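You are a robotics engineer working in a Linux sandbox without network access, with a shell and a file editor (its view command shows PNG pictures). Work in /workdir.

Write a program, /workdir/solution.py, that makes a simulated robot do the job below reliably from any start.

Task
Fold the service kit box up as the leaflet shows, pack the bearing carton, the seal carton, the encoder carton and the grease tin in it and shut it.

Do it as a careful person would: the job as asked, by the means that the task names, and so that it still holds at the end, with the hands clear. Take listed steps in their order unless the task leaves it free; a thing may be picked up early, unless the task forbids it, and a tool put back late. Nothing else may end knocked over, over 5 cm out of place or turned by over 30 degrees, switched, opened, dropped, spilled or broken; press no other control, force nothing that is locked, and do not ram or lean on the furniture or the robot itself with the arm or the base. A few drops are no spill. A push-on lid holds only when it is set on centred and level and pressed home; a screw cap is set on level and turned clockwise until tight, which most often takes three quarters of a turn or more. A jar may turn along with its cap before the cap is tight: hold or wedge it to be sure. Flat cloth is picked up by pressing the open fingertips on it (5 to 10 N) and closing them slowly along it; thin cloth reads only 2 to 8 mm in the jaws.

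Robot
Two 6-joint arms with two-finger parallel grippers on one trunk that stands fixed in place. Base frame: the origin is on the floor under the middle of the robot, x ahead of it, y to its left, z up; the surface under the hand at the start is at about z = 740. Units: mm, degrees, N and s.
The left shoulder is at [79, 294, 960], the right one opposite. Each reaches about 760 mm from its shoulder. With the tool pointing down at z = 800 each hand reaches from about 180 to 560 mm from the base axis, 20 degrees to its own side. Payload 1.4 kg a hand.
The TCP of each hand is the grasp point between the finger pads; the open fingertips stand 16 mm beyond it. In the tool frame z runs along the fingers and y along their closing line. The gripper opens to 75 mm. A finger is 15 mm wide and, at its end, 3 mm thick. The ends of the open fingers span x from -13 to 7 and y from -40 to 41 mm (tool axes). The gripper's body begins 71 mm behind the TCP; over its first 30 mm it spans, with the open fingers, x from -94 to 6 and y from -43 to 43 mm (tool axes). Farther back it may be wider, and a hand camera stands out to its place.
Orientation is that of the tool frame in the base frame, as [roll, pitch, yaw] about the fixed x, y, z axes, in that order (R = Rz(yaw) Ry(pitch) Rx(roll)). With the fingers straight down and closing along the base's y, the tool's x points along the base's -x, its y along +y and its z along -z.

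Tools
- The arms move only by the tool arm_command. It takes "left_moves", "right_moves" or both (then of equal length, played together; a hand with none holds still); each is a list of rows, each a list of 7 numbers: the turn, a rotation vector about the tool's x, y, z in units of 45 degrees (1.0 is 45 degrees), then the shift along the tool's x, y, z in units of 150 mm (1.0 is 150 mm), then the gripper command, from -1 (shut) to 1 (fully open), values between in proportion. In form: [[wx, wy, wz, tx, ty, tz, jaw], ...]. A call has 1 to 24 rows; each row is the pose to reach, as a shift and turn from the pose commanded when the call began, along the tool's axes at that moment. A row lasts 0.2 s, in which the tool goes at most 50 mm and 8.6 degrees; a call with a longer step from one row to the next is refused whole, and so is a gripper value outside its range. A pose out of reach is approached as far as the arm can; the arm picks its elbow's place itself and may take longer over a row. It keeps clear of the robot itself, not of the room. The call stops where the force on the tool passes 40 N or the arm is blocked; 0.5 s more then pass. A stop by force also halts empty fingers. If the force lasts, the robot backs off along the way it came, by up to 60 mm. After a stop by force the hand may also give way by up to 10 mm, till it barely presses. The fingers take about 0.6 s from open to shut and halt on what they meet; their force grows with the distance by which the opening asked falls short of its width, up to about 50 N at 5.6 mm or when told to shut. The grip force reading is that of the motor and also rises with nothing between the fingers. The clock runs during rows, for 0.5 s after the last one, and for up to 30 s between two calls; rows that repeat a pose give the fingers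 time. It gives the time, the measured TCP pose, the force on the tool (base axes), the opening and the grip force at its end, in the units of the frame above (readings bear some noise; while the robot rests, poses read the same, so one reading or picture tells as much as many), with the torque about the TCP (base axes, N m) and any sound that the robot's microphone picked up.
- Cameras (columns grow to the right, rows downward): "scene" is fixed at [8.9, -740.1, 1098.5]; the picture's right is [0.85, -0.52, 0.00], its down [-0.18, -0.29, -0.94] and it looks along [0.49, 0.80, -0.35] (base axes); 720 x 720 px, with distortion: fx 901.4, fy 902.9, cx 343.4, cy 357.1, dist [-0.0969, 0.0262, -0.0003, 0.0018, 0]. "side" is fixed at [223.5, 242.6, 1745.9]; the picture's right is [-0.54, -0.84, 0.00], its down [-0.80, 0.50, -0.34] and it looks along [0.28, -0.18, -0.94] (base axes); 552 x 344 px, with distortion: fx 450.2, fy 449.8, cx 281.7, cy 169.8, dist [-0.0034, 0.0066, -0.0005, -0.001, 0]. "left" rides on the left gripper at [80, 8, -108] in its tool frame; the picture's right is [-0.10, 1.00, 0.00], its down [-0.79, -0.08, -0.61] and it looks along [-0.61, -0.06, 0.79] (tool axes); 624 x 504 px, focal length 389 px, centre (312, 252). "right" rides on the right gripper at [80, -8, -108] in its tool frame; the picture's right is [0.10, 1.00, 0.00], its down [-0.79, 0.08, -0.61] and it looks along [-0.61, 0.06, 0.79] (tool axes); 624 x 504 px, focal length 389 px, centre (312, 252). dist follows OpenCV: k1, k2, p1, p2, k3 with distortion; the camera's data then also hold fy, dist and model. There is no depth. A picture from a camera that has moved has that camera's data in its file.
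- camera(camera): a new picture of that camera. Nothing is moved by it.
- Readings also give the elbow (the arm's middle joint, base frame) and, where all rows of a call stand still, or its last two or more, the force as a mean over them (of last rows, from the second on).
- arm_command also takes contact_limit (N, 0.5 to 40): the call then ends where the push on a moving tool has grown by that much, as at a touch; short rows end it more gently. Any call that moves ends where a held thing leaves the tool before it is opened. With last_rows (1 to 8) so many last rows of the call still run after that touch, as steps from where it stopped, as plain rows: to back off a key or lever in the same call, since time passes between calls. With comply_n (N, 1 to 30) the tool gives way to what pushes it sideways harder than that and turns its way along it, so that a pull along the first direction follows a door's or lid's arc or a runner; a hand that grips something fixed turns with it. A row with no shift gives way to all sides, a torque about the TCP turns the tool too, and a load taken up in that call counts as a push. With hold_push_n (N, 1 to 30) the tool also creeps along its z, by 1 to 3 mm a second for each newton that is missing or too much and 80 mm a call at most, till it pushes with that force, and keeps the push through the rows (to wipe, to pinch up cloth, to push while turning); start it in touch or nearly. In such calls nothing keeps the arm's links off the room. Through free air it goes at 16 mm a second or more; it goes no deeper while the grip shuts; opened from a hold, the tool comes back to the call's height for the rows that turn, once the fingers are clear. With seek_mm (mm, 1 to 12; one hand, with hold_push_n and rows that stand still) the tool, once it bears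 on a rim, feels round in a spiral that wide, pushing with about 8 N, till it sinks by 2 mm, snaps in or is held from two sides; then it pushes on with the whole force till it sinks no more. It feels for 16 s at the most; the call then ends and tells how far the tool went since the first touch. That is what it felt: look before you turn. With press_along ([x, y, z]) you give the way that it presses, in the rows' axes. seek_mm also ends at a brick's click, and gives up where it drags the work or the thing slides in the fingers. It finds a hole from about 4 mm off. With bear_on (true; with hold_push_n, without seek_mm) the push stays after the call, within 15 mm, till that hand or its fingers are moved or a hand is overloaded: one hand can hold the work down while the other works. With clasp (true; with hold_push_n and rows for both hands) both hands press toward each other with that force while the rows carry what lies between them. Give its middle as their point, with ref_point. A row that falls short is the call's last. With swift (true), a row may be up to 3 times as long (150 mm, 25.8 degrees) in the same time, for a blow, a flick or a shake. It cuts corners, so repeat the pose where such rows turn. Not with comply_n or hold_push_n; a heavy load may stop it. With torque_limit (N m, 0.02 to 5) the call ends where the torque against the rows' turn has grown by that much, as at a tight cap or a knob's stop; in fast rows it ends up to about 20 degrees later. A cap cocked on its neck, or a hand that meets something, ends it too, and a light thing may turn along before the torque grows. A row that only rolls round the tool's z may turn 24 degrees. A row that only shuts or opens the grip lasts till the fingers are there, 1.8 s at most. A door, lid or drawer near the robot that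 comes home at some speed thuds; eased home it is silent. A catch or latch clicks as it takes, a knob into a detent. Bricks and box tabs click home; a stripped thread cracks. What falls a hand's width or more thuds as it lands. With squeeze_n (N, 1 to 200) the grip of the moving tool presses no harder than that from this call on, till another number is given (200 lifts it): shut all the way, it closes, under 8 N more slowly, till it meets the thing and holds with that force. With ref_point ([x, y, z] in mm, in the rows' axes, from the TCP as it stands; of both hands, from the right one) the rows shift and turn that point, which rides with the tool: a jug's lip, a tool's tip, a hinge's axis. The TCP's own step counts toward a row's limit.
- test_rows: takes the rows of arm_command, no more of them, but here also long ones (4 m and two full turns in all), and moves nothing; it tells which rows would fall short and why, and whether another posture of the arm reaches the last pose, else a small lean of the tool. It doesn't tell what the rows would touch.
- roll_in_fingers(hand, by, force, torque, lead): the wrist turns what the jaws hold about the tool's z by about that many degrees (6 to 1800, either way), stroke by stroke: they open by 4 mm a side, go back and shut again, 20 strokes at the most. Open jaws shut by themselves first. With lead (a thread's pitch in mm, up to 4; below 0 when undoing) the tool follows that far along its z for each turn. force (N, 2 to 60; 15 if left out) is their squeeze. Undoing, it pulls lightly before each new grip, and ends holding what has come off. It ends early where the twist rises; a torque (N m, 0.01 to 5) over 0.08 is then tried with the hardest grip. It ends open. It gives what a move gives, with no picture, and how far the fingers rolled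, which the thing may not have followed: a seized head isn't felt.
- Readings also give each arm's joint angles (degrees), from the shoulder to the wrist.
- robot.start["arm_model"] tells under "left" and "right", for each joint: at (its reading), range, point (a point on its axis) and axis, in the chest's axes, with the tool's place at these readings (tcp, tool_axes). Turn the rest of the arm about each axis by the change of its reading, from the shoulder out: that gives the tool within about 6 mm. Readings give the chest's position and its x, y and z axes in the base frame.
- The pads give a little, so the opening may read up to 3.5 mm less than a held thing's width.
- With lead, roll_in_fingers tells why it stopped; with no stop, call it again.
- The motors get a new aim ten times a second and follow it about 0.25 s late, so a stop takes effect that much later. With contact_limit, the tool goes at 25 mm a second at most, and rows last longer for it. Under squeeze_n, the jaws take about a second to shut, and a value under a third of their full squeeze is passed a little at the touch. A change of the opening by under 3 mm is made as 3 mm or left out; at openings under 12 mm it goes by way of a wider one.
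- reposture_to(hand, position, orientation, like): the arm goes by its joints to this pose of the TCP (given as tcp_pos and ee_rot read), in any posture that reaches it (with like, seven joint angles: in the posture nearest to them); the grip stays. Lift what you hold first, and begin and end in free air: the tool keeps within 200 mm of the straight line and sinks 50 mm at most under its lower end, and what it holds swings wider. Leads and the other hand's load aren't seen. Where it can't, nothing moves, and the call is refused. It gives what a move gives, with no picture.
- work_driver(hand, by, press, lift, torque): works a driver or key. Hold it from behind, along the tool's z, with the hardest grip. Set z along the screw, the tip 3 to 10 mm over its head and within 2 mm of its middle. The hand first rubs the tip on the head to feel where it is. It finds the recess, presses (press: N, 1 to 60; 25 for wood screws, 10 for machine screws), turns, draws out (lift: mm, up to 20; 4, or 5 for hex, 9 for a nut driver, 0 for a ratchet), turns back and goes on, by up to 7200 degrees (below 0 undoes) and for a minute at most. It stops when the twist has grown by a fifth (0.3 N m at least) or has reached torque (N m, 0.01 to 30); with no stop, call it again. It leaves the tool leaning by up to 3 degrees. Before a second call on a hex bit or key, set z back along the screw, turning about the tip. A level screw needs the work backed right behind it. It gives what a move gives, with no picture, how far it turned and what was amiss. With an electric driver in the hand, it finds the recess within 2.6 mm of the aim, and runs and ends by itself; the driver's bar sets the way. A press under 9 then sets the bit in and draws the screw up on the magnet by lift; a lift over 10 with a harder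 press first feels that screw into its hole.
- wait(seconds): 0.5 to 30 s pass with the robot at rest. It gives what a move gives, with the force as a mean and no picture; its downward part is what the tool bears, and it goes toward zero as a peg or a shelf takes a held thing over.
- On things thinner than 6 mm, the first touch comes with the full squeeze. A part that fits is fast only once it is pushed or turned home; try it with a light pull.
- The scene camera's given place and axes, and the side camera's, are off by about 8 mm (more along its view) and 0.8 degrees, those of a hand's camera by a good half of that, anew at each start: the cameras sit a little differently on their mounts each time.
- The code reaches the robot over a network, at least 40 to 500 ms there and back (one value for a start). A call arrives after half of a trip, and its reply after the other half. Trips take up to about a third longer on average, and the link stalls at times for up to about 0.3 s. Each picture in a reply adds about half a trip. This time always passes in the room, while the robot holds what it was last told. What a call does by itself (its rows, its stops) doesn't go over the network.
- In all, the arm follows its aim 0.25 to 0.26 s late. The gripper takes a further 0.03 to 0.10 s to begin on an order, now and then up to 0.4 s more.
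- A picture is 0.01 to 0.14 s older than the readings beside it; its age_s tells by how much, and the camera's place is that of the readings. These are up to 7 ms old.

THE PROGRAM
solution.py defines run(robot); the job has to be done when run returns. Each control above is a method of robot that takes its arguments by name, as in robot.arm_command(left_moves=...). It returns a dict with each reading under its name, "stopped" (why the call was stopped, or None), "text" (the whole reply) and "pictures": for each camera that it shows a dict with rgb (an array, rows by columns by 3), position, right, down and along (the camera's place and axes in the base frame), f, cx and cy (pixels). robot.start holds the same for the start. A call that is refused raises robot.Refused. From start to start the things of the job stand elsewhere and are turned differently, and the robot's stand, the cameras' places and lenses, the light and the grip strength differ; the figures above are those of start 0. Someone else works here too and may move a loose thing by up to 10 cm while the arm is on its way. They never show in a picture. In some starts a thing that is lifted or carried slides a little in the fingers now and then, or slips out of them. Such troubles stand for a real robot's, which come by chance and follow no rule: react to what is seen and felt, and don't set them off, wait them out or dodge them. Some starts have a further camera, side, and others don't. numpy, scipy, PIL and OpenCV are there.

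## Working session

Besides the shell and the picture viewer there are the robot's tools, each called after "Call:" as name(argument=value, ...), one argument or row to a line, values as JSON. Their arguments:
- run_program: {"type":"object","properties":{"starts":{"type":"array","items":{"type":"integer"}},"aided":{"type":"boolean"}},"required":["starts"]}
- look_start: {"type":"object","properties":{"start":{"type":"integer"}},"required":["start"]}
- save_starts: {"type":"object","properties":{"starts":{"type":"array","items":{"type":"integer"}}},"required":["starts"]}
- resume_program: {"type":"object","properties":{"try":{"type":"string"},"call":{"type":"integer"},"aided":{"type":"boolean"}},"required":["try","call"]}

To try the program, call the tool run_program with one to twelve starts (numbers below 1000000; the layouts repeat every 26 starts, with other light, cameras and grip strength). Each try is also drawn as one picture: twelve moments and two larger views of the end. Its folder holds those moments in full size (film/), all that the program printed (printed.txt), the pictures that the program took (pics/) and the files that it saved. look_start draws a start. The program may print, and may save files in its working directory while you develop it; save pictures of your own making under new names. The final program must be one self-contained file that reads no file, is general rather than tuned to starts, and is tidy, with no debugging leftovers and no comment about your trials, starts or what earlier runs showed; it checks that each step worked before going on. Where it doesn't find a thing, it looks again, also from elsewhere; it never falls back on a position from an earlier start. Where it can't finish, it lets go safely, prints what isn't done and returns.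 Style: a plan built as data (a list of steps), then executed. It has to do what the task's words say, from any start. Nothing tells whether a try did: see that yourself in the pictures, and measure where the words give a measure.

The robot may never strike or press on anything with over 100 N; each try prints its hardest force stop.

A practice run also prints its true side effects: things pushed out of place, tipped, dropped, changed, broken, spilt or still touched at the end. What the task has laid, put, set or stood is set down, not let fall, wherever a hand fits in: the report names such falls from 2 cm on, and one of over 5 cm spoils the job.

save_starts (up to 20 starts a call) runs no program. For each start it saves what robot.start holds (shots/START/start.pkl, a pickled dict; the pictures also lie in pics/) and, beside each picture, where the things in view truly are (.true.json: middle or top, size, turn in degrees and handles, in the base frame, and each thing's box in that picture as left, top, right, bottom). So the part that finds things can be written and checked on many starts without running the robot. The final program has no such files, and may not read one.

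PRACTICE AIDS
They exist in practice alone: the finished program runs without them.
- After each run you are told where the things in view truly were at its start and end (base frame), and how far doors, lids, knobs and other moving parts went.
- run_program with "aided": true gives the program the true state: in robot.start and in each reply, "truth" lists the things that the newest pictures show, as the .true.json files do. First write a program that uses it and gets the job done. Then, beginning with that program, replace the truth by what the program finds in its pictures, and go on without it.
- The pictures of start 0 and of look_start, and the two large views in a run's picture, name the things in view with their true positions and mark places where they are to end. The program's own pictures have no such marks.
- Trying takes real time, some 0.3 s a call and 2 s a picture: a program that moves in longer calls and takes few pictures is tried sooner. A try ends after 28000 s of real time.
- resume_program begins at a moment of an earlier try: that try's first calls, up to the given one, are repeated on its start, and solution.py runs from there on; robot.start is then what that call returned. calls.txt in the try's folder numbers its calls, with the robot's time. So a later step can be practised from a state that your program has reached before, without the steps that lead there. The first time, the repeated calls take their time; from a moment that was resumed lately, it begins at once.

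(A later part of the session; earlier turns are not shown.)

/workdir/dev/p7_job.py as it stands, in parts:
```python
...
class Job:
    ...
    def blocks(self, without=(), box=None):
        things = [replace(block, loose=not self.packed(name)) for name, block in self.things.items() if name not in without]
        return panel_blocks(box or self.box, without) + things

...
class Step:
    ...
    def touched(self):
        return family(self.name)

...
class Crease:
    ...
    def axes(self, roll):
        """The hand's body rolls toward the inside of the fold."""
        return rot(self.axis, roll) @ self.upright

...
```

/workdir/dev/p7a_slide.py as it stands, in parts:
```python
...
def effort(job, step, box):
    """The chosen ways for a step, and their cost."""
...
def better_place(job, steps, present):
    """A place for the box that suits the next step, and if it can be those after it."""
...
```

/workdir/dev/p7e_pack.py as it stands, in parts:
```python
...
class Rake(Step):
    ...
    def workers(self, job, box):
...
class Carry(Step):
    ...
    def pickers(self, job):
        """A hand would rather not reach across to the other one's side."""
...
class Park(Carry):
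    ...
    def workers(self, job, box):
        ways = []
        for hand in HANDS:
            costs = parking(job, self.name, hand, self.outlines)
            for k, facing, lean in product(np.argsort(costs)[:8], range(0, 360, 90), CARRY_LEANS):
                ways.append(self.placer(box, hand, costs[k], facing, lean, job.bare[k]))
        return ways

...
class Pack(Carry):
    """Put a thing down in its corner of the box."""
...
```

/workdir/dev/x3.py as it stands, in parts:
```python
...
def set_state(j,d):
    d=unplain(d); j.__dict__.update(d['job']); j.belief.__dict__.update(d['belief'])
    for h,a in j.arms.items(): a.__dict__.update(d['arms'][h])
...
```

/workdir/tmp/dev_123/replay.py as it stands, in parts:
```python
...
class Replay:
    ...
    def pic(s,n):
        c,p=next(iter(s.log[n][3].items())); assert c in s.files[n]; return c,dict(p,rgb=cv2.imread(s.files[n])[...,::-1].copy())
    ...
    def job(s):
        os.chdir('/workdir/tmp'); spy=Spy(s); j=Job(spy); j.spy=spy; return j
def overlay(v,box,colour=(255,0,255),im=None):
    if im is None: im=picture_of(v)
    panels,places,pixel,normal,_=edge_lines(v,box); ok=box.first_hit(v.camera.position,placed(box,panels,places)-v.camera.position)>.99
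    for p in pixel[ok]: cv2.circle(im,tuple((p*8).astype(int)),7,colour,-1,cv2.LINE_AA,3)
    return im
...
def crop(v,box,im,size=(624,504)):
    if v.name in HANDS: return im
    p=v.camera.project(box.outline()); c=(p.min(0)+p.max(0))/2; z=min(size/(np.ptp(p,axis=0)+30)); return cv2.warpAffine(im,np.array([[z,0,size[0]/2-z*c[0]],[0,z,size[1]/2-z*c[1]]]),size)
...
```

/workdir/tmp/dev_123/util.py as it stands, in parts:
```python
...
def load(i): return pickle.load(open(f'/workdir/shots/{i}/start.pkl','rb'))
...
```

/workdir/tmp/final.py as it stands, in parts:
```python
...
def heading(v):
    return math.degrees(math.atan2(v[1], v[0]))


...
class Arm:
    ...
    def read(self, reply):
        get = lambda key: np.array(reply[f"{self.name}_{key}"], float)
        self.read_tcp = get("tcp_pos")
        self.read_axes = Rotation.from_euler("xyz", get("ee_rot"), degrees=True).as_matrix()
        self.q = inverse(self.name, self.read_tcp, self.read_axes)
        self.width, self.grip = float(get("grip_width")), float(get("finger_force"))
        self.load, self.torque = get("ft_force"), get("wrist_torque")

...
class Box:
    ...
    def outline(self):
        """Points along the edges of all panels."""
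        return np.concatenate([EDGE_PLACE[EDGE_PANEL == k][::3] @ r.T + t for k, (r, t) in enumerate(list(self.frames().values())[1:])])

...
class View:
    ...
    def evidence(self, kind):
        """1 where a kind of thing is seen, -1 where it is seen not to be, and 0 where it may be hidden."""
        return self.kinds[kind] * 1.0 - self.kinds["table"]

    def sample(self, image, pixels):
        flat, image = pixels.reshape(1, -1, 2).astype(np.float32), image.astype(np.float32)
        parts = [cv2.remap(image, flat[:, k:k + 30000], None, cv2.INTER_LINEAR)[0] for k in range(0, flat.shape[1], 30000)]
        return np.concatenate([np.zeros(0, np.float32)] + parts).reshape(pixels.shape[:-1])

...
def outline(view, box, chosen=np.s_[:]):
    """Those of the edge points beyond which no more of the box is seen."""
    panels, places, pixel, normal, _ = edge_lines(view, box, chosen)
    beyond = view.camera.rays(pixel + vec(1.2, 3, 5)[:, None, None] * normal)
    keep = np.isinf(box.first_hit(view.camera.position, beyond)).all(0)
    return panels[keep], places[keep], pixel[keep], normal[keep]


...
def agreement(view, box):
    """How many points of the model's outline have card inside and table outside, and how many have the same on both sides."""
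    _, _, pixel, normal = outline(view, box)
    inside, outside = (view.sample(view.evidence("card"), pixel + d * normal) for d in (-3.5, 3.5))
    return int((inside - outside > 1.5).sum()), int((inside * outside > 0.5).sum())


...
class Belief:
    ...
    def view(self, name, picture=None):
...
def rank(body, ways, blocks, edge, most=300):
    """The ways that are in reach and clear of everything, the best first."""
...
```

```bash
cd /workdir; cat dev/p1_math.py; cat dev/p1b_shape.py
```

```text
import math
import re
from contextlib import suppress
from dataclasses import dataclass, field, fields, replace
from functools import partial
from itertools import product

import cv2
import numpy as np
from scipy.spatial.transform import Rotation

EX, EY, EZ = np.eye(3)
HANDS = ("left", "right")


# ---------------------------------------------------------------- geometry

def vec(*values):
    return np.array(values, float)


def unit(v):
    return np.asarray(v, float) / np.linalg.norm(v)


def sind(a):
    return np.sin(np.radians(a))


def cosd(a):
    return np.cos(np.radians(a))


def rot(axis, degrees):
    """Rotation matrix about a unit axis; an array of angles gives a stack."""
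    x, y, z = axis
    k = np.array([[0, -z, y], [z, 0, -x], [-y, x, 0.0]])
    a = np.radians(degrees)[..., None, None]
    return np.eye(3) + np.sin(a) * k + (1 - np.cos(a)) * (k @ k)


def turn_of(matrix):
    return np.degrees(Rotation.from_matrix(matrix).as_rotvec())


def turned_by(turn):
    return Rotation.from_rotvec(np.radians(turn)).as_matrix()


def wrap(degrees):
    return (degrees + 180.0) % 360.0 - 180.0


def heading(v):
    return math.degrees(math.atan2(v[1], v[0]))


def corners(*ranges):
    return np.array(list(product(*ranges)), float)


def apply(matrices, vectors):
    return np.einsum("...ij,...j->...i", matrices, vectors)


def tool_axes(facing, lean=0.0, roll=0.0):
    """Fingers down with the camera side toward the heading `facing`. The hand's body
    then leans toward the camera side by `lean`, and to the left of it by `roll`."""
    return rot(EZ, facing) @ rot(EX, -roll) @ rot(EY, lean) @ np.diag([1.0, -1.0, -1.0])


# -------------------------------------------------------------- kinematics

ARM_BASE = {"left": vec(60, 300, 960), "right": vec(60, -300, 960)}
SHOULDER_OFFSET, UPPER_ARM, WRIST_LINK = 20.0, 264.0, 74.0
FOREARM = vec(245, 0, 60)
WRIST_IN_TOOL = vec(-44, 0, -166.3)
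TOOL_AT_REST = np.diag([-1.0, 1.0, -1.0])
JOINT_LOW = vec(-145, -88, 29, -88, -88, -118)
JOINT_HIGH = vec(145, 118, 175, 88, 88, 118)
JOINT_STIFFNESS = vec(80, 80, 80, 20, 10, 10)  # N m / rad
WRIST_TORQUE = 3.3  # N m that a wrist joint can exert


def chain(hand, q):
    """Places and axes of the six joints, and the pose of the TCP."""
    q = np.asarray(q, float)
    r1 = rot(EZ, q[..., 0])
    r2 = r1 @ rot(EY, q[..., 1])
    r3 = r2 @ rot(EY, q[..., 2] - 90)
    r4 = r3 @ rot(EY, q[..., 3] - 90)
    r5 = r4 @ rot(EX, -q[..., 4])
    axes = r5 @ rot(EZ, -q[..., 5]) @ TOOL_AT_REST
    shoulder = ARM_BASE[hand] + SHOULDER_OFFSET * r1[..., 0]
    elbow = shoulder + UPPER_ARM * r2[..., 2]
    knuckle = elbow + r3 @ FOREARM
    wrist = knuckle - WRIST_LINK * r4[..., 2]
    places = np.stack([ARM_BASE[hand] + 0 * wrist, shoulder, elbow, knuckle, wrist, wrist], -2)
    pitch = r1[..., 1]
    spins = np.stack([r1[..., 2], pitch, pitch, pitch, -r4[..., 0], -r5[..., 2]], -2)
    return places, spins, wrist - axes @ WRIST_IN_TOOL, axes


def forward(hand, q):
    return chain(hand, q)[2:]


def inverse(hand, tcp, axes):
    """Joint angles for a pose. Beyond reach the elbow angle runs on below its range."""
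    w = tcp + axes @ WRIST_IN_TOOL - ARM_BASE[hand]
    q1 = np.degrees(np.arctan2(w[..., 1], w[..., 0]))
    m = rot(EZ, -q1) @ axes @ TOOL_AT_REST
    q5 = np.degrees(np.arcsin(np.clip(m[..., 1, 2], -1, 1)))
    pitch = np.degrees(np.arctan2(m[..., 0, 2], m[..., 2, 2]))
    q6 = np.degrees(np.arctan2(-m[..., 1, 0], m[..., 1, 1]))
    out = np.hypot(w[..., 0], w[..., 1]) - SHOULDER_OFFSET + WRIST_LINK * sind(pitch)
    up = w[..., 2] + WRIST_LINK * cosd(pitch)
    fore, span = np.linalg.norm(FOREARM), np.hypot(out, up)
    cos_bend = (span ** 2 - UPPER_ARM ** 2 - fore ** 2) / (2 * UPPER_ARM * fore)
    bend = np.degrees(np.arccos(np.clip(cos_bend, -1, 1)))
    q2 = np.degrees(np.arctan2(out, up) - np.arctan2(fore * sind(bend), UPPER_ARM + fore * cosd(bend)))
    q3 = bend + heading(FOREARM[::2])
    q4 = wrap(pitch + 180 - q2 - q3)
    return np.stack([q1, q2, q3 - np.maximum(span - UPPER_ARM - fore, 0) / 3, q4, q5, q6], -1)


def joint_room(q):
    """Degrees left to the nearest end of a joint's range."""
    return np.minimum(q - JOINT_LOW, JOINT_HIGH - q).min(-1)


def yielding(hand, q, point, force, moment):
    """How far the joints give under a load, and how far that takes the TCP."""
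    places, spins, tcp, _ = chain(hand, q)
    turns = (apply(np.cross(spins, point[..., None, :] - places), force) / 1000 + apply(spins, moment)) / JOINT_STIFFNESS
    give = (np.cross(spins, tcp[..., None, :] - places) * turns[..., None]).sum(-2)
    return np.degrees(turns), np.linalg.norm(give, axis=-1)


# ------------------------------------------------------ the robot's shape
# The arm is a string of balls. Finger and hand balls are given as x, (y,) z, radius in the tool frame.

TIP_BALLS = np.array([(1, 13, 2), (3, 3, 3), (-12, 4, 3), (2, -8, 4), (-22, -6, 4)], float)
FINGER_BALLS = np.array([(1, -19, 5), (-1, -31, 7), (-4, -46, 10), (-36, -18, 5), (-52, -30, 6),
                         (-70, -42, 7), (-87, -48, 8), (-22, -30, 7), (-30, -46, 10), (-55, -48, 9)], float)
HAND_BALLS = np.array([(x, y, -78, 14) for x in (-80, -56, -32, -8) for y in (-30, 0, 30)]
                      + [(-44, 0, z, 32) for z in (-112, -140, -168)]
                      + [(15, 0, -128, 10), (48, 0, -128, 10), (84, 0, -124, 22)], float)
JAW_BALLS = np.array([(x, s, z, r) for group in (TIP_BALLS, FINGER_BALLS) for x, z, r in group for s in (-1, 1)])
RADII = np.r_[JAW_BALLS[:, 3], HAND_BALLS[:, 3], [36] * 3, [30] * 2, [38], [31] * 6, [40] * 2, [35] * 6]
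BULK = RADII + 18 * (np.arange(len(RADII)) == 50)  # the wrist motor ends in a flat face, whose rim stands out
IS_TIP = np.arange(len(RADII)) < 2 * len(TIP_BALLS)
HAND, BELOW_ELBOW, UPPER = np.s_[:51], np.s_[:54], np.s_[-8:]
OUTERMOST = np.r_[2, 3, 14, 15, 22, 23, 30, 32, 33, 35, 36, 38, 39, 41:59]


def balls(hand, q, jaw):
    places, spins, tcp, axes = chain(hand, q)
    shoulder, elbow, knuckle, wrist = (places[..., k, :] for k in (1, 2, 3, 4))
    out = -spins[..., 4, :]
    crank = elbow + rot(EZ, q[..., 0]) @ rot(EY, q[..., 1] + q[..., 2] - 90) @ vec(60, 0, 60)
    tool = np.broadcast_to(np.vstack([JAW_BALLS, HAND_BALLS])[:, :3], q.shape[:-1] + (48, 3)).copy()
    tool[..., :30, 1] *= np.asarray(jaw)[..., None] / 2 + JAW_BALLS[:, 3]
    arm = [wrist + d * out for d in (10, 42, 72)] + [wrist + 60 * out + s * (knuckle - wrist - 60 * out) for s in (0.35, 0.7)]
    arm += [knuckle + s * (crank - knuckle) for s in np.arange(7) / 7] + [crank]
    arm += [elbow + s * (shoulder - elbow) for s in np.arange(7) / 6]
    return np.concatenate([tool @ np.swapaxes(axes, -1, -2) + tcp[..., None, :], np.stack(arm, -2)], -2)


def ball_gaps(a, b, part_a=np.s_[:], part_b=np.s_[:]):
    """The narrowest gap between two strings of balls."""
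    a, b = a[..., part_a, :].astype(np.float32), b[..., part_b, :].astype(np.float32)
    squares = (a * a).sum(-1)[..., None] + (b * b).sum(-1)[..., None, :] - 2 * a @ np.swapaxes(b, -1, -2)
    return (np.sqrt(np.maximum(squares, 0)) - (RADII[part_a, None] + RADII[part_b]).astype(np.float32)).min((-1, -2))


def trunk_gap(points):
    """The gap to the space that the robot keeps free round its stand."""
    front = np.where(np.arange(len(RADII)) < len(JAW_BALLS), 176, 160)[BELOW_ELBOW]
    ahead, above = points[..., BELOW_ELBOW, 0] - front, points[..., BELOW_ELBOW, 2] - 920
    return (np.hypot(np.maximum(ahead, 0), np.maximum(above, 0)) - RADII[BELOW_ELBOW]).min(-1)
```

```bash
cd /workdir; cat dev/p5_belief.py; cat dev/p4_see.py
```

```text
# ------------------------------------------------------------------ belief
# One Kalman filter holds the errors of the arms and cameras, the box's place and its folds.

BLOCK = {"left": np.s_[0:18], "right": np.s_[18:36], "scene": np.s_[36:42], "side": np.s_[42:48],
         "blur": np.s_[48:54], "place": np.s_[54:57], "folds": np.s_[57:57 + len(PANELS)]}
FOLD = {name: 57 + k for k, name in enumerate(PANELS)}
ARM_DOUBT = vec(1, 1.5, 1.5, 2.5, 2.5, 2, 6, 6, 5, 0.7, 0.9, 0.4, 3.5, 3.5, 4.5, 0.4, 0.4, 0.4)
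CAMERA_DOUBT = vec(6, 6, 9, 0.6, 0.6, 0.6)
PICTURE_DOUBT = vec(0.3, 0.3, 0.3, 0.1, 0.1, 0.1)
DRIFT = vec(0.05, 0.08, 0.08, 0.15, 0.15, 0.1)  # what the error model leaves out, for 30 degrees that a joint has gone
FINGER_APEX = np.array([[4.1, -39.5, TIP], [4.1, 39.5, TIP]])


def carried_by():
    """For each pair of panels, whether the first turns with the second's crease."""
    names = list(PANELS)
    table = np.zeros((len(names), len(names)))
    for k, name in enumerate(names):
        while name != "floor":
            table[k, names.index(name)] = 1
            name = PANELS[name].parent
    return table


CARRIED_BY = carried_by()


def family(*names):
    """Panels and all that hang on them."""
    return [n for n, row in zip(PANELS, CARRIED_BY) if row[np.isin(list(PANELS), names)].any()]


def named(folds):
    """The creases in a table of ranges. Those that share a key are folded alike."""
    return [str(name) for key in folds for name in np.ravel(key)]


def edges_of(names):
    return np.isin(list(PANELS), names)[EDGE_PANEL]


class Belief:
    def __init__(self, body):
        self.body, self.casts, self.mounts, self.seen_at, self.fast = body, {}, {}, {}, ()
        self.x = np.zeros(BLOCK["folds"].stop)
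        self.cov = np.diag(np.r_[ARM_DOUBT, ARM_DOUBT, CAMERA_DOUBT, CAMERA_DOUBT, PICTURE_DOUBT,
                                 30, 30, 10, np.full(len(PANELS), 0.2)] ** 2)
        for h, arm in body.arms.items():
            c = Camera.of(body.robot.start["pictures"][h])
            self.mounts[h] = arm.read_axes.T @ (c.position - arm.read_tcp), arm.read_axes.T @ c.axes
            self.seen_at[h] = arm.q

    @property
    def box(self):
        return self.box_of(self.x)

    @staticmethod
    def box_of(x):
        return Box(x[54:56].copy(), x[56], dict(zip(PANELS, x[BLOCK["folds"]])))

    def assume(self, index, value, doubt):
        self.x[index] = value
        self.cov[index, :] = self.cov[:, index] = 0
        index = np.arange(len(self.x))[index]
        self.cov[index, index] = np.square(doubt)

    def expect_place(self, box, doubt):
        self.assume(BLOCK["place"], (*box.centre, box.yaw), (doubt, doubt, doubt / 3))

    def loosen(self, index, doubt):
        index = np.arange(len(self.x))[index]
        self.cov[index, index] += np.square(doubt)

    def view(self, name, picture=None):
        view = View(name, picture or self.body.picture(name), self.casts)
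        if name in HANDS:
            place, axes = self.mounts[name]
            tool = view.given.axes @ axes.T
            view.q = inverse(name, view.given.position - tool @ place, tool)
            way = np.sqrt(np.abs(view.q - self.seen_at[name]) / 30)
            self.loosen(BLOCK[name], np.r_[way * DRIFT, np.zeros(12)])
            self.seen_at[name] = view.q
            if self.body.arms[name].width > OPEN - 1:
                self.learn_mount(view)
        view.camera = self.camera(view, self.x)
        return view

    def camera(self, view, x):
        error, camera = x[BLOCK[view.name]], view.given
        if view.name in HANDS:
            (tcp, tool), (place, axes) = true_pose(view.name, view.q, error), self.mounts[view.name]
            camera = replace(camera, position=tcp + tool @ place, axes=tool @ axes)
        return camera.moved(error[-6:])

    def learn_mount(self, view):
        """Place a hand's camera by where it sees the open fingertips."""
        place, axes = self.mounts[view.name]
        camera = replace(view.given, position=place, axes=axes)
        found = fingertips(view, camera.project(FINGER_APEX))
        if found is None:
            return
        mount = np.arange(len(self.x))[BLOCK[view.name]][-6:]
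        tips = lambda change: camera.moved(change).project(FINGER_APEX).ravel()
        slope = np.zeros((4, len(self.x)))
        slope[:, mount] = np.transpose([tips(self.x[mount] + e) - tips(self.x[mount]) for e in np.eye(6)])
        gain = self.cov @ slope.T @ np.linalg.inv(slope @ self.cov @ slope.T + 1.5 ** 2 * np.eye(4))
        self.x = self.x + gain @ (found.ravel() - tips(self.x[mount]))
        self.cov = self.cov - gain @ slope @ self.cov

    def slopes(self, view, x, panels, places, normals):
        """Pixels of points on the box, and how they move along their normals with the state."""
        box, steady = self.box_of(x), self.camera(view, x)
        camera, points = steady.moved(x[BLOCK["blur"]]), placed(box, panels, places)
        pixels = camera.project(points)
        local = np.column_stack([normals * camera.focal, -(normals * (pixels - camera.centre)).sum(1)])
        pull = local @ camera.axes.T / np.maximum(camera.depth(points), 10)[:, None]
        about = lambda centre: np.radians(np.cross(points - centre, pull))
        by_camera = -np.hstack([pull, about(camera.position)])
        slope = np.zeros((len(points), len(x)))
        for k in range(len(x))[BLOCK[view.name]]:
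            other = self.camera(view, x + 0.01 * (np.arange(len(x)) == k))
            slope[:, k] = by_camera @ np.r_[other.position - steady.position, turn_of(other.axes @ steady.axes.T)] / 0.01
        slope[:, BLOCK["blur"]] = np.hstack([by_camera[:, :3] @ camera.axes, by_camera[:, 3:] @ camera.axes])
        slope[:, BLOCK["place"]] = np.column_stack([pull[:, :2], about(box.at(0, 0))[:, 2]])
        for k, (name, (r, t)) in enumerate(list(box.frames().items())[1:]):
            slope[:, FOLD[name]] = about(r @ PANELS[name].pivot + t) @ r @ PANELS[name].axis * CARRIED_BY[panels, k]
        return pixels, slope

    def fit(self, view, reaches=(24, 16, 10, 6, 4, 3), without=(), seeming=None):
        """Draw the model onto a picture's edges, beginning where the box seems to lie if that is given."""
        self.assume(BLOCK["blur"], 0, PICTURE_DOUBT)
        prior, x = np.linalg.inv(self.cov), self.x.copy()
        information, chosen = prior, ~edges_of(without)
        for reach in (8,) * bool(seeming) + reaches:
            view.camera = self.camera(view, x).moved(x[BLOCK["blur"]])
            panels, places, found, normals = outline(view, seeming) if seeming else match_outline(view, self.box_of(x), reach, chosen)
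            if len(found) < 8:
                break
            for _ in range(2):
                pixels, slope = self.slopes(view, x, panels, places, normals)
                miss, scale = ((pixels - found) * normals).sum(1), max(0.7, reach / 4)
                weight = 1 / (scale ** 2 + (0 * miss if seeming else miss ** 2)) / 4
                information = prior + slope.T @ (slope * weight[:, None])
                x = x - np.linalg.solve(information, slope.T @ (weight * miss) + prior @ (x - self.x))
            seeming = None
        self.x, self.cov = x, np.linalg.inv(information)
        view.camera = self.camera(view, x).moved(x[BLOCK["blur"]])

    def seeming_place(self, views, span, turn):
        """Where in the neighbourhood of its last place the box's shape fits the card in the pictures best."""
        box, sights = self.box, [(view, view.evidence("card")) for view in views]
        for span, turn, cell, step in ((span, turn, 5, 4), (15, 4, 2, 1)):
            centre, yaw, _ = locate(sights, box.solids(), box.centre, box.yaw + np.arange(-turn, turn + 1, step), span, cell)
            box = replace(box, centre=centre, yaw=yaw)
        return box

    def refresh(self, views):
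        for view in views:
            view.camera = self.camera(view, self.x)
        for hand, arm in self.body.arms.items():
            arm.error = self.x[BLOCK[hand]][:12].copy()

    def misfit(self, views):
        """The share of the model's outline that the pictures speak against."""
        right, wrong = np.sum([agreement(view, self.box) for view in views], 0)
        return wrong / (right + wrong + 15)

    def search(self, views, places, span, turn):
        """Find the box anew around one of several places. Returns the misfit."""
        x, cov, results = self.x, self.cov, []
        for place in places:
            self.x, self.cov = x.copy(), cov.copy()
            self.expect_place(place, 25)
            self.refresh(views)
            self.expect_place(self.seeming_place(views, span, turn), 25)
            for view in views:
                self.refresh([view])
                self.fit(view, (16, 10, 6, 4, 3), seeming=self.seeming_place([view], 110, 8))
            self.refresh(views)
            results.append((self.misfit(views), self.x, self.cov))
        misfit, self.x, self.cov = min(results, key=lambda result: result[0])
        self.refresh(views)
        return misfit

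    def scan(self, views, folds):
        """Try each crease's angles through its range, and take those that explain the pictures best. Unseen, it stays as it was."""
        names, counts = named(folds), [np.size(key) for key in folds]
        trials = [np.repeat(t, counts) for t in product(*(np.arange(low, high + 1.0, 2.5 * len(folds)) for low, high in folds.values()))]
        boxes = [self.box.folded(dict(zip(names, trial))) for trial in trials]
        changes = np.abs(trials - self.x[[FOLD[name] for name in names]]).sum(1)
        best = trials[np.argmax(sum(likeness(view, boxes, edges_of(family(*names))) for view in views) - 0.05 * changes)]
        self.assume([FOLD[name] for name in names], best, 2.0 * len(folds))

    def recheck(self, views, names):
        """See whether any of the creases has been unfolded."""
        for name in names:
            angles = self.box.angles[name] - np.r_[0, np.arange(30, self.box.angles[name] + 12, 10)]
            scores = sum(likeness(view, [self.box.folded({name: a}) for a in angles], edges_of(family(name))) for view in views)
            if scores.max() > scores[0] + 40:
                self.assume([FOLD[name]], angles[scores.argmax()], 6.0)

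    def follow(self, views, folds, moved):
        """Bring the belief up to date with new pictures. Returns the misfit."""
        self.loosen(BLOCK["place"], (moved, moved, moved / 3))
        self.loosen(BLOCK["folds"], 0.3 * (self.x[BLOCK["folds"]] > 5) * ~np.isin(list(PANELS), self.fast))
        if folds:
            for view in views:
                self.fit(view, without=family(*named(folds)))
            self.refresh(views)
            self.scan(views, folds)
        for view in views:
            self.fit(view, (8, 5, 3) if folds else (24, 16, 10, 6, 4, 3))
        self.refresh(views)
        return self.misfit(views)


# ------------------------------------------------------------------ vision

@dataclass
class Camera:
    position: np.ndarray
    axes: np.ndarray  # columns: right, down, along
    focal: np.ndarray
    centre: np.ndarray
    distortion: np.ndarray

    @classmethod
    def of(cls, picture):
        u, _, v = np.linalg.svd(np.column_stack([picture[k] for k in ("right", "down", "along")]))
        return cls(np.array(picture["position"], float), u @ v, vec(picture["f"], picture.get("fy", picture["f"])),
                   vec(picture["cx"], picture["cy"]), np.array(picture.get("dist", np.zeros(5)), float))

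    def moved(self, change):
        """Shifted and turned along its own axes."""
        return replace(self, position=self.position + self.axes @ change[:3], axes=self.axes @ turned_by(change[3:]))

    def depth(self, points):
        return (points - self.position) @ self.axes[:, 2]

    def project(self, points):
        p = (points - self.position) @ self.axes
        return np.where(p[..., 2:] > 20, p[..., :2] / np.maximum(p[..., 2:], 20) * self.focal + self.centre, -1000)

    def rays(self, pixels):
        return np.concatenate([(pixels - self.centre) / self.focal, np.ones_like(pixels[..., :1])], -1) @ self.axes.T

    def shadow(self, points):
        """Where points stand in front of the table top."""
        drop = np.maximum(self.position[2] - points[:, 2:], 20)
        return (self.position + (points - self.position) * (self.position[2] - TABLE) / drop)[:, :2]


TINTS = {"card": (0.43, 0.12), "table": (-0.35, 0.04), "grey": (0.04, 0.02), "bearing carton": (-0.85, -0.2),
         "seal carton": (0.9, -0.8), "encoder carton": (-0.15, 0.95), "grease tin": (0.95, 0.65)}


def tints(rgb):
    """Red against blue, and green against both: neither depends on the brightness."""
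    r, g, b = np.log(rgb + 8).transpose(2, 0, 1)
    return np.dstack([r - b, 2 * g - r - b])


def colour_cast(tint):
    """The camera's cast, and the share of the given tints that bears it out."""
    casts = np.arange(-0.33, 0.33, 0.01)[:, None]
    card, table, grey = (np.abs(tint[:, 0] - TINTS[kind][0] - casts) < 0.04 for kind in ("card", "table", "grey"))
    k = (card.mean(1) ** 0.25 + table.mean(1) ** 0.25 + 0.5 * grey.mean(1) ** 0.25).argmax()
    offsets = np.vstack([tint[card[k]] - TINTS["card"], tint[table[k]] - TINTS["table"], np.zeros(2)])
    return np.median(offsets, 0), min(card[k].mean(), table[k].mean())


class View:
    """A picture freed of distortion. Its warmth is 1 on card, -1 on the table and 0 on grey."""

    def __init__(self, name, picture, casts):
        self.name, self.given = name, Camera.of(picture)
        rgb, c = np.ascontiguousarray(picture["rgb"]), self.given
        if c.distortion.any():
            rgb = cv2.undistort(rgb, np.array([[c.focal[0], 0, c.centre[0]], [0, c.focal[1], c.centre[1]], [0, 0, 1]]), c.distortion)
        rgb = cv2.GaussianBlur(rgb.astype(np.float32), (0, 0), 0.7)
        tint = tints(rgb)
        self.size, self.camera = vec(rgb.shape[1], rgb.shape[0]), c
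        middle = c.project(corners(range(340, 600, 4), range(-420, 421, 4), [TABLE]))
        probes = tint[::3, ::3].reshape(-1, 2) if name in HANDS else tint[tuple(middle[self.shows(middle)].T[::-1].astype(int))]
        casts[name] = max(casts.get(name, (0, -1)), colour_cast(probes), key=lambda cast: cast[1])
        tint = tint - casts[name][0]
        nearest = np.argmin([np.square(tint - t).sum(2) for t in TINTS.values()], 0)
        self.kinds = {kind: nearest == k for k, kind in enumerate(TINTS)}
        pale = self.kinds["table"] & (tint[..., 1] < -0.11)  # glare makes the blue carton as pale as the table, but not as green
        self.kinds["table"] ^= pale
        self.kinds["bearing carton"] |= pale
        self.light = np.log(rgb.mean(2) + 8)
        self.bright = self.light > np.median(np.r_[self.light[self.kinds["table"]], 4.5]) + 0.35
        self.warmth = (tint[..., 0] - TINTS["grey"][0]) / (TINTS["card"][0] - TINTS["grey"][0])

    def evidence(self, kind):
        """1 where a kind of thing is seen, -1 where it is seen not to be, and 0 where it may be hidden."""
        return self.kinds[kind] * 1.0 - self.kinds["table"]

    def sample(self, image, pixels):
        flat, image = pixels.reshape(1, -1, 2).astype(np.float32), image.astype(np.float32)
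        parts = [cv2.remap(image, flat[:, k:k + 30000], None, cv2.INTER_LINEAR)[0] for k in range(0, flat.shape[1], 30000)]
        return np.concatenate([np.zeros(0, np.float32)] + parts).reshape(pixels.shape[:-1])

    def shows(self, pixels, margin=3):
        return ((pixels > margin) & (pixels < self.size - 1 - margin)).all(-1)

    def from_above(self, image, xs, ys):
        """An image laid on the table top."""
        return self.sample(image, self.camera.project(np.stack(np.meshgrid(xs, ys, TABLE, indexing="ij"), -1)[:, :, 0]))


def locate(sights, solids, centre, yaws, span, cell):
    """The place and yaw at which a shape covers the most evidence, and the share of it that the best sight bears out.
    A sight is a view and its evidence. A solid is a weight and the corners of a convex part, given from the shape's foot."""
    shadows = [[[view.camera.shadow(corners @ rot(EZ, yaw).T + vec(*centre, TABLE)) - centre for _, corners in solids]
                for yaw in yaws] for view, _ in sights]
    totals, shares, slack = 0, 0, int(span / cell)
    for (view, evidence), outlines in zip(sights, shadows):
        half = int(min(max(np.abs(o).max() for parts in outlines for o in parts), 500) / cell) + 1
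        steps = cell * np.arange(-half - slack, half + slack + 1)
        ground, scores = view.from_above(evidence, centre[0] + steps, centre[1] + steps), []
        for parts in outlines:
            shape = np.zeros((2 * half + 1,) * 2, np.float32)
            for (weight, _), outline in zip(solids, parts):
                corners = (8 * (outline[:, ::-1] / cell + half)).round().astype(np.int32)
                cv2.fillConvexPoly(shape, cv2.convexHull(corners), weight, shift=3)
            scores.append(cv2.matchTemplate(ground, shape, cv2.TM_CCORR) / np.abs(shape).sum())
        totals, shares = totals + np.array(scores), np.maximum(shares, scores)
    off = np.hypot(*np.mgrid[-slack:slack + 1, -slack:slack + 1]) * cell
    k, i, j = np.unravel_index((totals - 2e-5 * off).argmax(), totals.shape)
    return centre + cell * (vec(i, j) - slack), yaws[k], shares[k, i, j]


def placed(box, panels, places):
    frames = box.frames()
    r, t = (np.array([frames[n][k] for n in PANELS]) for k in (0, 1))
    return apply(r[panels], places) + t[panels]


def edge_lines(view, box, chosen=np.s_[:]):
    """Points on the corners of the panels' edges that lie in a picture: panel, place on the blank,
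    pixel, the normal there that points away from the panel, and how many pixels a millimetre of the edge takes."""
    panels, along = np.tile(EDGE_PANEL[chosen], 2), np.tile(EDGE_ALONG[chosen], (2, 1))
    lift = np.repeat([EZ, -EZ], len(panels) // 2, axis=0) * CARD / 2
    places = np.tile(EDGE_PLACE[chosen], (2, 1)) + lift
    pixel, ahead, inner = (view.camera.project(placed(box, panels, p))
                           for p in (places, places + along, places - 0.3 * lift - 0.5 * np.cross(along, EZ)))
    scale = np.maximum(np.linalg.norm(ahead - pixel, axis=1), 1e-6)
    normal = (ahead - pixel)[:, ::-1] * (1, -1) / scale[:, None]
    normal *= np.sign(((pixel - inner) * normal).sum(1))[:, None]
    keep = view.shows(pixel)
    return panels[keep], places[keep], pixel[keep], normal[keep], scale[keep]


def outline(view, box, chosen=np.s_[:]):
    """Those of the edge points beyond which no more of the box is seen."""
    panels, places, pixel, normal, _ = edge_lines(view, box, chosen)
    beyond = view.camera.rays(pixel + vec(1.2, 3, 5)[:, None, None] * normal)
    keep = np.isinf(box.first_hit(view.camera.position, beyond)).all(0)
    return panels[keep], places[keep], pixel[keep], normal[keep]


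def match_outline(view, box, reach, chosen):
    """Pair points of the model's outline with the nearest step from card to table colour."""
    panels, places, pixel, normal = outline(view, box, chosen)
    steps = np.arange(-reach - 3, reach + 3.1, 0.5)
    lines = pixel[:, None] + steps[:, None] * normal[:, None]
    warmth = view.sample(view.warmth, lines)
    inside, outside = warmth[:, :-12], warmth[:, 12:]
    drop = (warmth[:, 4:-8] - warmth[:, 8:-4]) * (inside > 0.4) * (outside < -0.5) * view.shows(lines[:, 6:-6])
    best = (drop * (1 - 0.5 * np.abs(steps[6:-6]) / reach)).argmax(1)
    rows = np.arange(len(best))
    keep = drop[rows, best] > 0.45
    near = np.clip(best[:, None] + np.arange(-3, 4), 0, drop.shape[1] - 1)
    weight = np.maximum(drop[rows[:, None], near], 1e-6) ** 2
    found = pixel + normal * ((steps[6:-6][near] * weight).sum(1) / weight.sum(1))[:, None]
    return panels[keep], places[keep], found[keep], normal[keep]


def agreement(view, box):
    """How many points of the model's outline have card inside and table outside, and how many have the same on both sides."""
    _, _, pixel, normal = outline(view, box)
    inside, outside = (view.sample(view.evidence("card"), pixel + d * normal) for d in (-3.5, 3.5))
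    return int((inside - outside > 1.5).sum()), int((inside * outside > 0.5).sum())


def likeness(view, boxes, chosen):
    """How well each of several boxes, which differ in the chosen edges, explains a picture:
    its outline is to hold card and no table, and where it shows an edge the picture is to have one."""
    camera, lines = view.camera, [edge_lines(view, box, chosen) for box in boxes]
    pixels = np.concatenate([pixel for _, _, pixel, _, _ in lines])
    if len(pixels) < 20:
        return np.zeros(len(boxes))
    low, high, card = pixels.min(0) - 3, pixels.max(0) + 3, view.evidence("card")
    grid = low + (high - low) * (np.arange(3000)[:, None] * (0.7548777, 0.5698403) % 1)
    rays, worth, scores = camera.rays(grid), view.sample(card, grid) * np.prod(high - low) / len(grid) / 60, []
    for box, (panels, places, pixel, normal, scale) in zip(boxes, lines):
        across = pixel[:, None] + np.arange(-4, 4.1)[:, None] * normal[:, None]
        patch = across + np.linspace(-2.5, 2.5, 6)[:, None, None, None] * (normal[:, ::-1] * (1, -1) * scale[:, None])[:, None]
        light, warmth = (view.sample(image, patch).mean(0) for image in (view.light, view.warmth))
        contrast = (np.abs(light[:, 4:8] - light[:, 1:5]) + 0.15 * np.abs(warmth[:, 4:8] - warmth[:, 1:5])).max(1)
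        shown = box.first_hit(camera.position, placed(box, panels, places) - camera.position) > 0.99
        shown &= np.abs(view.sample(card, across[:, ::8])).min(1) > 0.5
        edges = np.clip(contrast / 0.07 - 1, -1, 1.5) * shown * np.minimum(scale, 3) / 3
        scores.append(edges.sum() + worth[np.isfinite(box.first_hit(camera.position, rays))].sum())
    return np.array(scores)


def fingertips(view, expected):
    """The tips of the open fingers, where they stand out against card or table."""
    found = []
    for x, y in expected.astype(int):
        window = np.s_[y - 36:y + 70, x - 40:x + 40]
        finger = (np.abs(view.warmth[window]) < 0.55).astype(np.uint8)
        finger = cv2.morphologyEx(finger, cv2.MORPH_OPEN, np.ones((5, 5)))
        labels = cv2.connectedComponents(finger)[1]
        finger = labels == np.bincount(labels[-1], weights=finger[-1]).argmax()
        widths = finger.sum(1)
        top = (widths > 0).argmax()
        if 3 < top < 68 and 10 <= widths[top + 8] <= 21 and 22 <= widths[top + 24] <= 38:
            found.append(vec(x - 40 + np.nonzero(finger[top:top + 4])[1].mean(), y - 36 + top))
    return np.array(found) if len(found) == 2 else None
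```

```bash
cd /workdir; cat dev/replay.py dev/dry.py; cat > tmp/d6.py <<'E'
__name__='x'
exec(open('/workdir/tmp/d2.py').read())
def at_look(run,n):
    R=Replay(run); j=R.job(); j.note=print; set_state(j,pickle.load(open(f'{R.dir}/look_{n}.pkl','rb'))[0]); return j
if sys.argv[1]=='a':
  for run,n,name in (('124_start99',1026,'encoder carton'),('124_start78',972,'grease tin')):
    j=at_look(run,n); print({k:(v.centre.round().tolist(),v.half.round().tolist(),round(heading(v.axes[:,0]))) for k,v in j.things.items()})
    p=Pack(name)
    for bl in (j.blocks([name]),[j.things['leaflet']],[]):
        print([(w.hand,w.detail[:2],round(w.cost,1)) for w in rank(j.body,p.pickers(j),bl,j.edge)[:5]])
    print('place',[(w.hand,w.detail[:2],round(w.cost,1)) for w in rank(j.body,p.workers(j,j.box),j.blocks(p.touched()),j.edge)])
    b=better_place(j,[p],20); print(b and (b.centre,b.yaw,effort(j,p,b)[0]))
E
ls runs/124_start78/look_9[6-9]*; python3 tmp/d6.py a
```

```text
"""Offline replay of a try's pictures."""
import sys,glob,pickle,os,time,cv2,numpy as np
sys.path.insert(0,'/workdir/dev')
for f in ['p1_math','p1b_shape','p2_robot','p3_box','p4_see','p5_belief','p5b_find','p6_plan']+sorted(os.path.basename(p)[:-3] for p in glob.glob('/workdir/dev/p7*.py'))+['dbg','x3']: exec(compile(open(f'/workdir/dev/{f}.py').read(),f,'exec'))
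import util
np.set_printoptions(precision=1,suppress=True,linewidth=190)
class Replay:
    Refused=ValueError
    def __init__(s,run):
        s.dir=glob.glob(f'/workdir/runs/{run}')[0]; s.log={e[0]:e for e in pickle.load(open(s.dir+'/log.pkl','rb'))}; s.n=min(s.log)-1
        files=sorted((f for f in glob.glob(s.dir+'/pics/*.png') if not os.path.basename(f).startswith('000_')),key=lambda f:int(os.path.basename(f).split('_')[0]))
        cams=[n for n,e in s.log.items() if e[1]=='camera']; s.files=dict(zip(cams[::-1],files[::-1]))
        i=int(s.dir.split('start')[1].split('_')[0]); s.start=util.load(i%26); s.start['truth']=list(util.truth(i%26).values())
        for c in list(s.start['pictures']):
            if os.path.exists(f'{s.dir}/pics/000_{c}.png'): s.start['pictures'][c]=util.loadpic(f'{s.dir}/pics/000_{c}.png')
    def pic(s,n):
        c,p=next(iter(s.log[n][3].items())); assert c in s.files[n]; return c,dict(p,rgb=cv2.imread(s.files[n])[...,::-1].copy())
    def arm_command(s,**k): s.n+=1; return s.log[s.n][2]
    def camera(s,camera):
        n=s.n+1
        if n in s.log and s.log[n][1]=='camera' and camera in s.log[n][3]: s.n=n
        else:
            n=[m for m in s.files if camera in s.log[m][3] and abs(m-s.n)<=4 and all(s.log[j][1]=='camera' for j in range(min(m,s.n),max(m,s.n)+1))]
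            if not n: raise Trouble('no such picture: '+camera)
            n=n[0]
        return dict(s.log[n][2],pictures=dict([s.pic(n)]))
    def job(s):
        os.chdir('/workdir/tmp'); spy=Spy(s); j=Job(spy); j.spy=spy; return j
def overlay(v,box,colour=(255,0,255),im=None):
    if im is None: im=picture_of(v)
    panels,places,pixel,normal,_=edge_lines(v,box); ok=box.first_hit(v.camera.position,placed(box,panels,places)-v.camera.position)>.99
    for p in pixel[ok]: cv2.circle(im,tuple((p*8).astype(int)),7,colour,-1,cv2.LINE_AA,3)
    return im
_init=View.__init__
def _keep(s,name,picture,casts): _init(s,name,picture,casts); s.raw=picture['rgb']
View.__init__=_keep
def picture_of(v):
    c=v.given; im=np.ascontiguousarray(v.raw).copy()
    return cv2.undistort(im,np.array([[c.focal[0],0,c.centre[0]],[0,c.focal[1],c.centre[1]],[0,0,1]]),c.distortion) if c.distortion.any() else im
def crop(v,box,im,size=(624,504)):
    if v.name in HANDS: return im
    p=v.camera.project(box.outline()); c=(p.min(0)+p.max(0))/2; z=min(size/(np.ptp(p,axis=0)+30)); return cv2.warpAffine(im,np.array([[z,0,size[0]/2-z*c[0]],[0,z,size[1]/2-z*c[1]]]),size)
from snaps import sheet
exec(open('/workdir/dev/replay.py').read())
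ROOMS=pickle.load(open('/workdir/tmp/rooms.pkl','rb'))
class Still:
    Refused=ValueError
    def __init__(s,i): s.start=util.load(i)
def dry(i):
    job=Job(Still(i)); job.note=lambda *a:None; job.ck=lambda:None
    c,y=util.box_truth(i); job.belief.x[54:57]=c[0],c[1],np.degrees(y)
    job.edge,extra=ROOMS[i]; job.things.update({k:Block(*v) for k,v in extra.items()})
    T=util.truth(i)
    for n in SIZES:
        t=T[n]; job.things[n]=Block(vec(*t.get('centre',t.get('middle'))),rot(EZ,t['yaw']),SIZES[n]/2)
    return job
def setbox(job,b):
    job.belief.x[54:57]=(*b.centre,b.yaw)
    for n,a in b.angles.items(): job.belief.x[FOLD[n]]=a
runs/124_start78/look_972.pkl
runs/124_start78/look_988.pkl
runs/124_start78/look_99.pkl
{'leaflet': ([878.0, -82.0, 839.0], [64.0, 216.0, 148.0], 15), 'encoder carton': ([663.0, 328.0, 750.0], [31.0, 23.0, 10.0], -82), 'grease tin': ([455.0, 480.0, 749.0], [23.0, 23.0, 9.0], 0), 'seal carton': ([521.0, -68.0, 751.0], [25.0, 23.0, 8.0], -90), 'bearing carton': ([441.0, -72.0, 752.0], [22.0, 22.0, 8.0], -90)}
[]
[]
[]
place [('left', (90, 15), np.float64(1.6)), ('right', (270, 15), np.float64(1.6)), ('right', (270, 30), np.float64(2.0)), ('left', (90, 30), np.float64(2.6)), ('right', (270, 40), np.float64(3.1))]
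None
{'leaflet': ([842.0, 2.0, 839.0], [64.0, 216.0, 148.0], -15), 'encoder carton': ([385.0, 64.0, 752.0], [31.0, 23.0, 10.0], -75), 'grease tin': ([705.0, 282.0, 749.0], [23.0, 23.0, 9.0], 0), 'seal carton': ([474.0, 22.0, 751.0], [25.0, 23.0, 8.0], -73), 'bearing carton': ([401.0, -0.0, 752.0], [22.0, 22.0, 8.0], -75)}
[('left', (165, 48), np.float64(0.9)), ('left', (180, 48), np.float64(1.0)), ('left', (195, 48), np.float64(1.1)), ('left', (150, 48), np.float64(1.2)), ('left', (210, 48), np.float64(1.5))]
[('left', (180, 48), np.float64(0.9)), ('left', (165, 48), np.float64(0.9)), ('left', (195, 48), np.float64(0.9)), ('left', (150, 48), np.float64(1.2)), ('left', (210, 48), np.float64(1.5))]
[('left', (180, 48), np.float64(0.9)), ('left', (165, 48), np.float64(0.9)), ('left', (195, 48), np.float64(0.9)), ('left', (150, 48), np.float64(1.2)), ('left', (210, 48), np.float64(1.5))]
place [('left', (90, 15), np.float64(1.9)), ('left', (90, 0), np.float64(2.1))]
None
```

```bash
cd /workdir; cat tmp/t18.py; ls runs/124_start82/look_8[6-9]*; cat > tmp/t19.py <<'E'
__name__='x'
exec(open('/workdir/dev/replay.py').read())
ims=[]
for a in sys.argv[1:]:
    run,n=a.split('@'); n=int(n); R=Replay(run); j=R.job(); d,cams,kw,T,n1=pickle.load(open(f'{R.dir}/look_{n}.pkl','rb')); set_state(j,d)
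    for k in range(n+1,n1+1):
        if k not in R.files: continue
        c,p=R.pic(k); v=j.belief.view(c,p); print(a,c,agreement(v,j.box)); im=overlay(v,j.box)
        _,_,px,nm=outline(v,j.box); i,o=(v.sample(v.evidence('card'),px+d*nm) for d in(-3.5,3.5))
        for q,ok,bad in zip(px,i-o>1.5,i*o>.5): cv2.circle(im,tuple(q.astype(int)),3,(0,255,0) if ok else (255,0,0) if bad else (255,255,0),-1)
        ims.append(crop(v,j.box,im))
ims+=[0*ims[0]]*(len(ims)%2)
cv2.imwrite('/workdir/tmp/o.png',np.vstack([np.hstack(ims[k:k+2]) for k in range(0,len(ims),2)])[...,::-1])
E
python3 tmp/t19.py 124_start82@885 124_start82@891
```

```text
exec(open('/workdir/dev/replay.py').read())
import re
SH=[]
_loc=locate
def locate(*a):
    r=_loc(*a); SH.append(r[2]); return r
out=[]
for run in sys.argv[1:]:
    R=Replay(run); L=open(R.dir+'/trace.txt').read().split('\n'); name=None; row=[]
    ks=sorted(int(f.split('_')[-1][:-4]) for f in glob.glob(R.dir+'/look_*.pkl')); seen=set()
    for l in L:
        m=re.match(r'(\d+) == pack (\w+ \w+)',l)
        if m: name=m[2]; continue
        m=re.match(r'(\d+) look [lr] ',l)
        if m and name:
            k=max(x for x in ks if x<int(m[1]))
            if name not in seen:
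                seen.add(name)
                d,cams,kw,T,n1=pickle.load(open(f'{R.dir}/look_{k}.pkl','rb')); j=R.job(); set_state(j,d); R.n=k; j.unsure=False
                try: v=j.look(*cams,**kw)[0]
                except Trouble: continue
                SH.clear(); ok=j.spot(name,[v],j.things[name].centre,60)
                t=j.things[name]; e=(t.centre-T[name]['centre'])[:2]
                row.append('%s %s %.2f (%.0f,%.0f,%.0f)'%(name[0],'ok' if ok else 'NO',SH[-1],*e,0 if 'tin' in name else wrap(4*(heading(t.axes[:,0])-T[name]['yaw']))/4))
            name=None
    print(run,' | '.join(row),flush=True)
runs/124_start82/look_868.pkl
runs/124_start82/look_874.pkl
runs/124_start82/look_88.pkl
runs/124_start82/look_882.pkl
runs/124_start82/look_885.pkl
runs/124_start82/look_891.pkl
124_start82@885 left (11, 20)
124_start82@885 scene (171, 0)
124_start82@891 right (10, 60)
124_start82@891 scene (141, 0)
```

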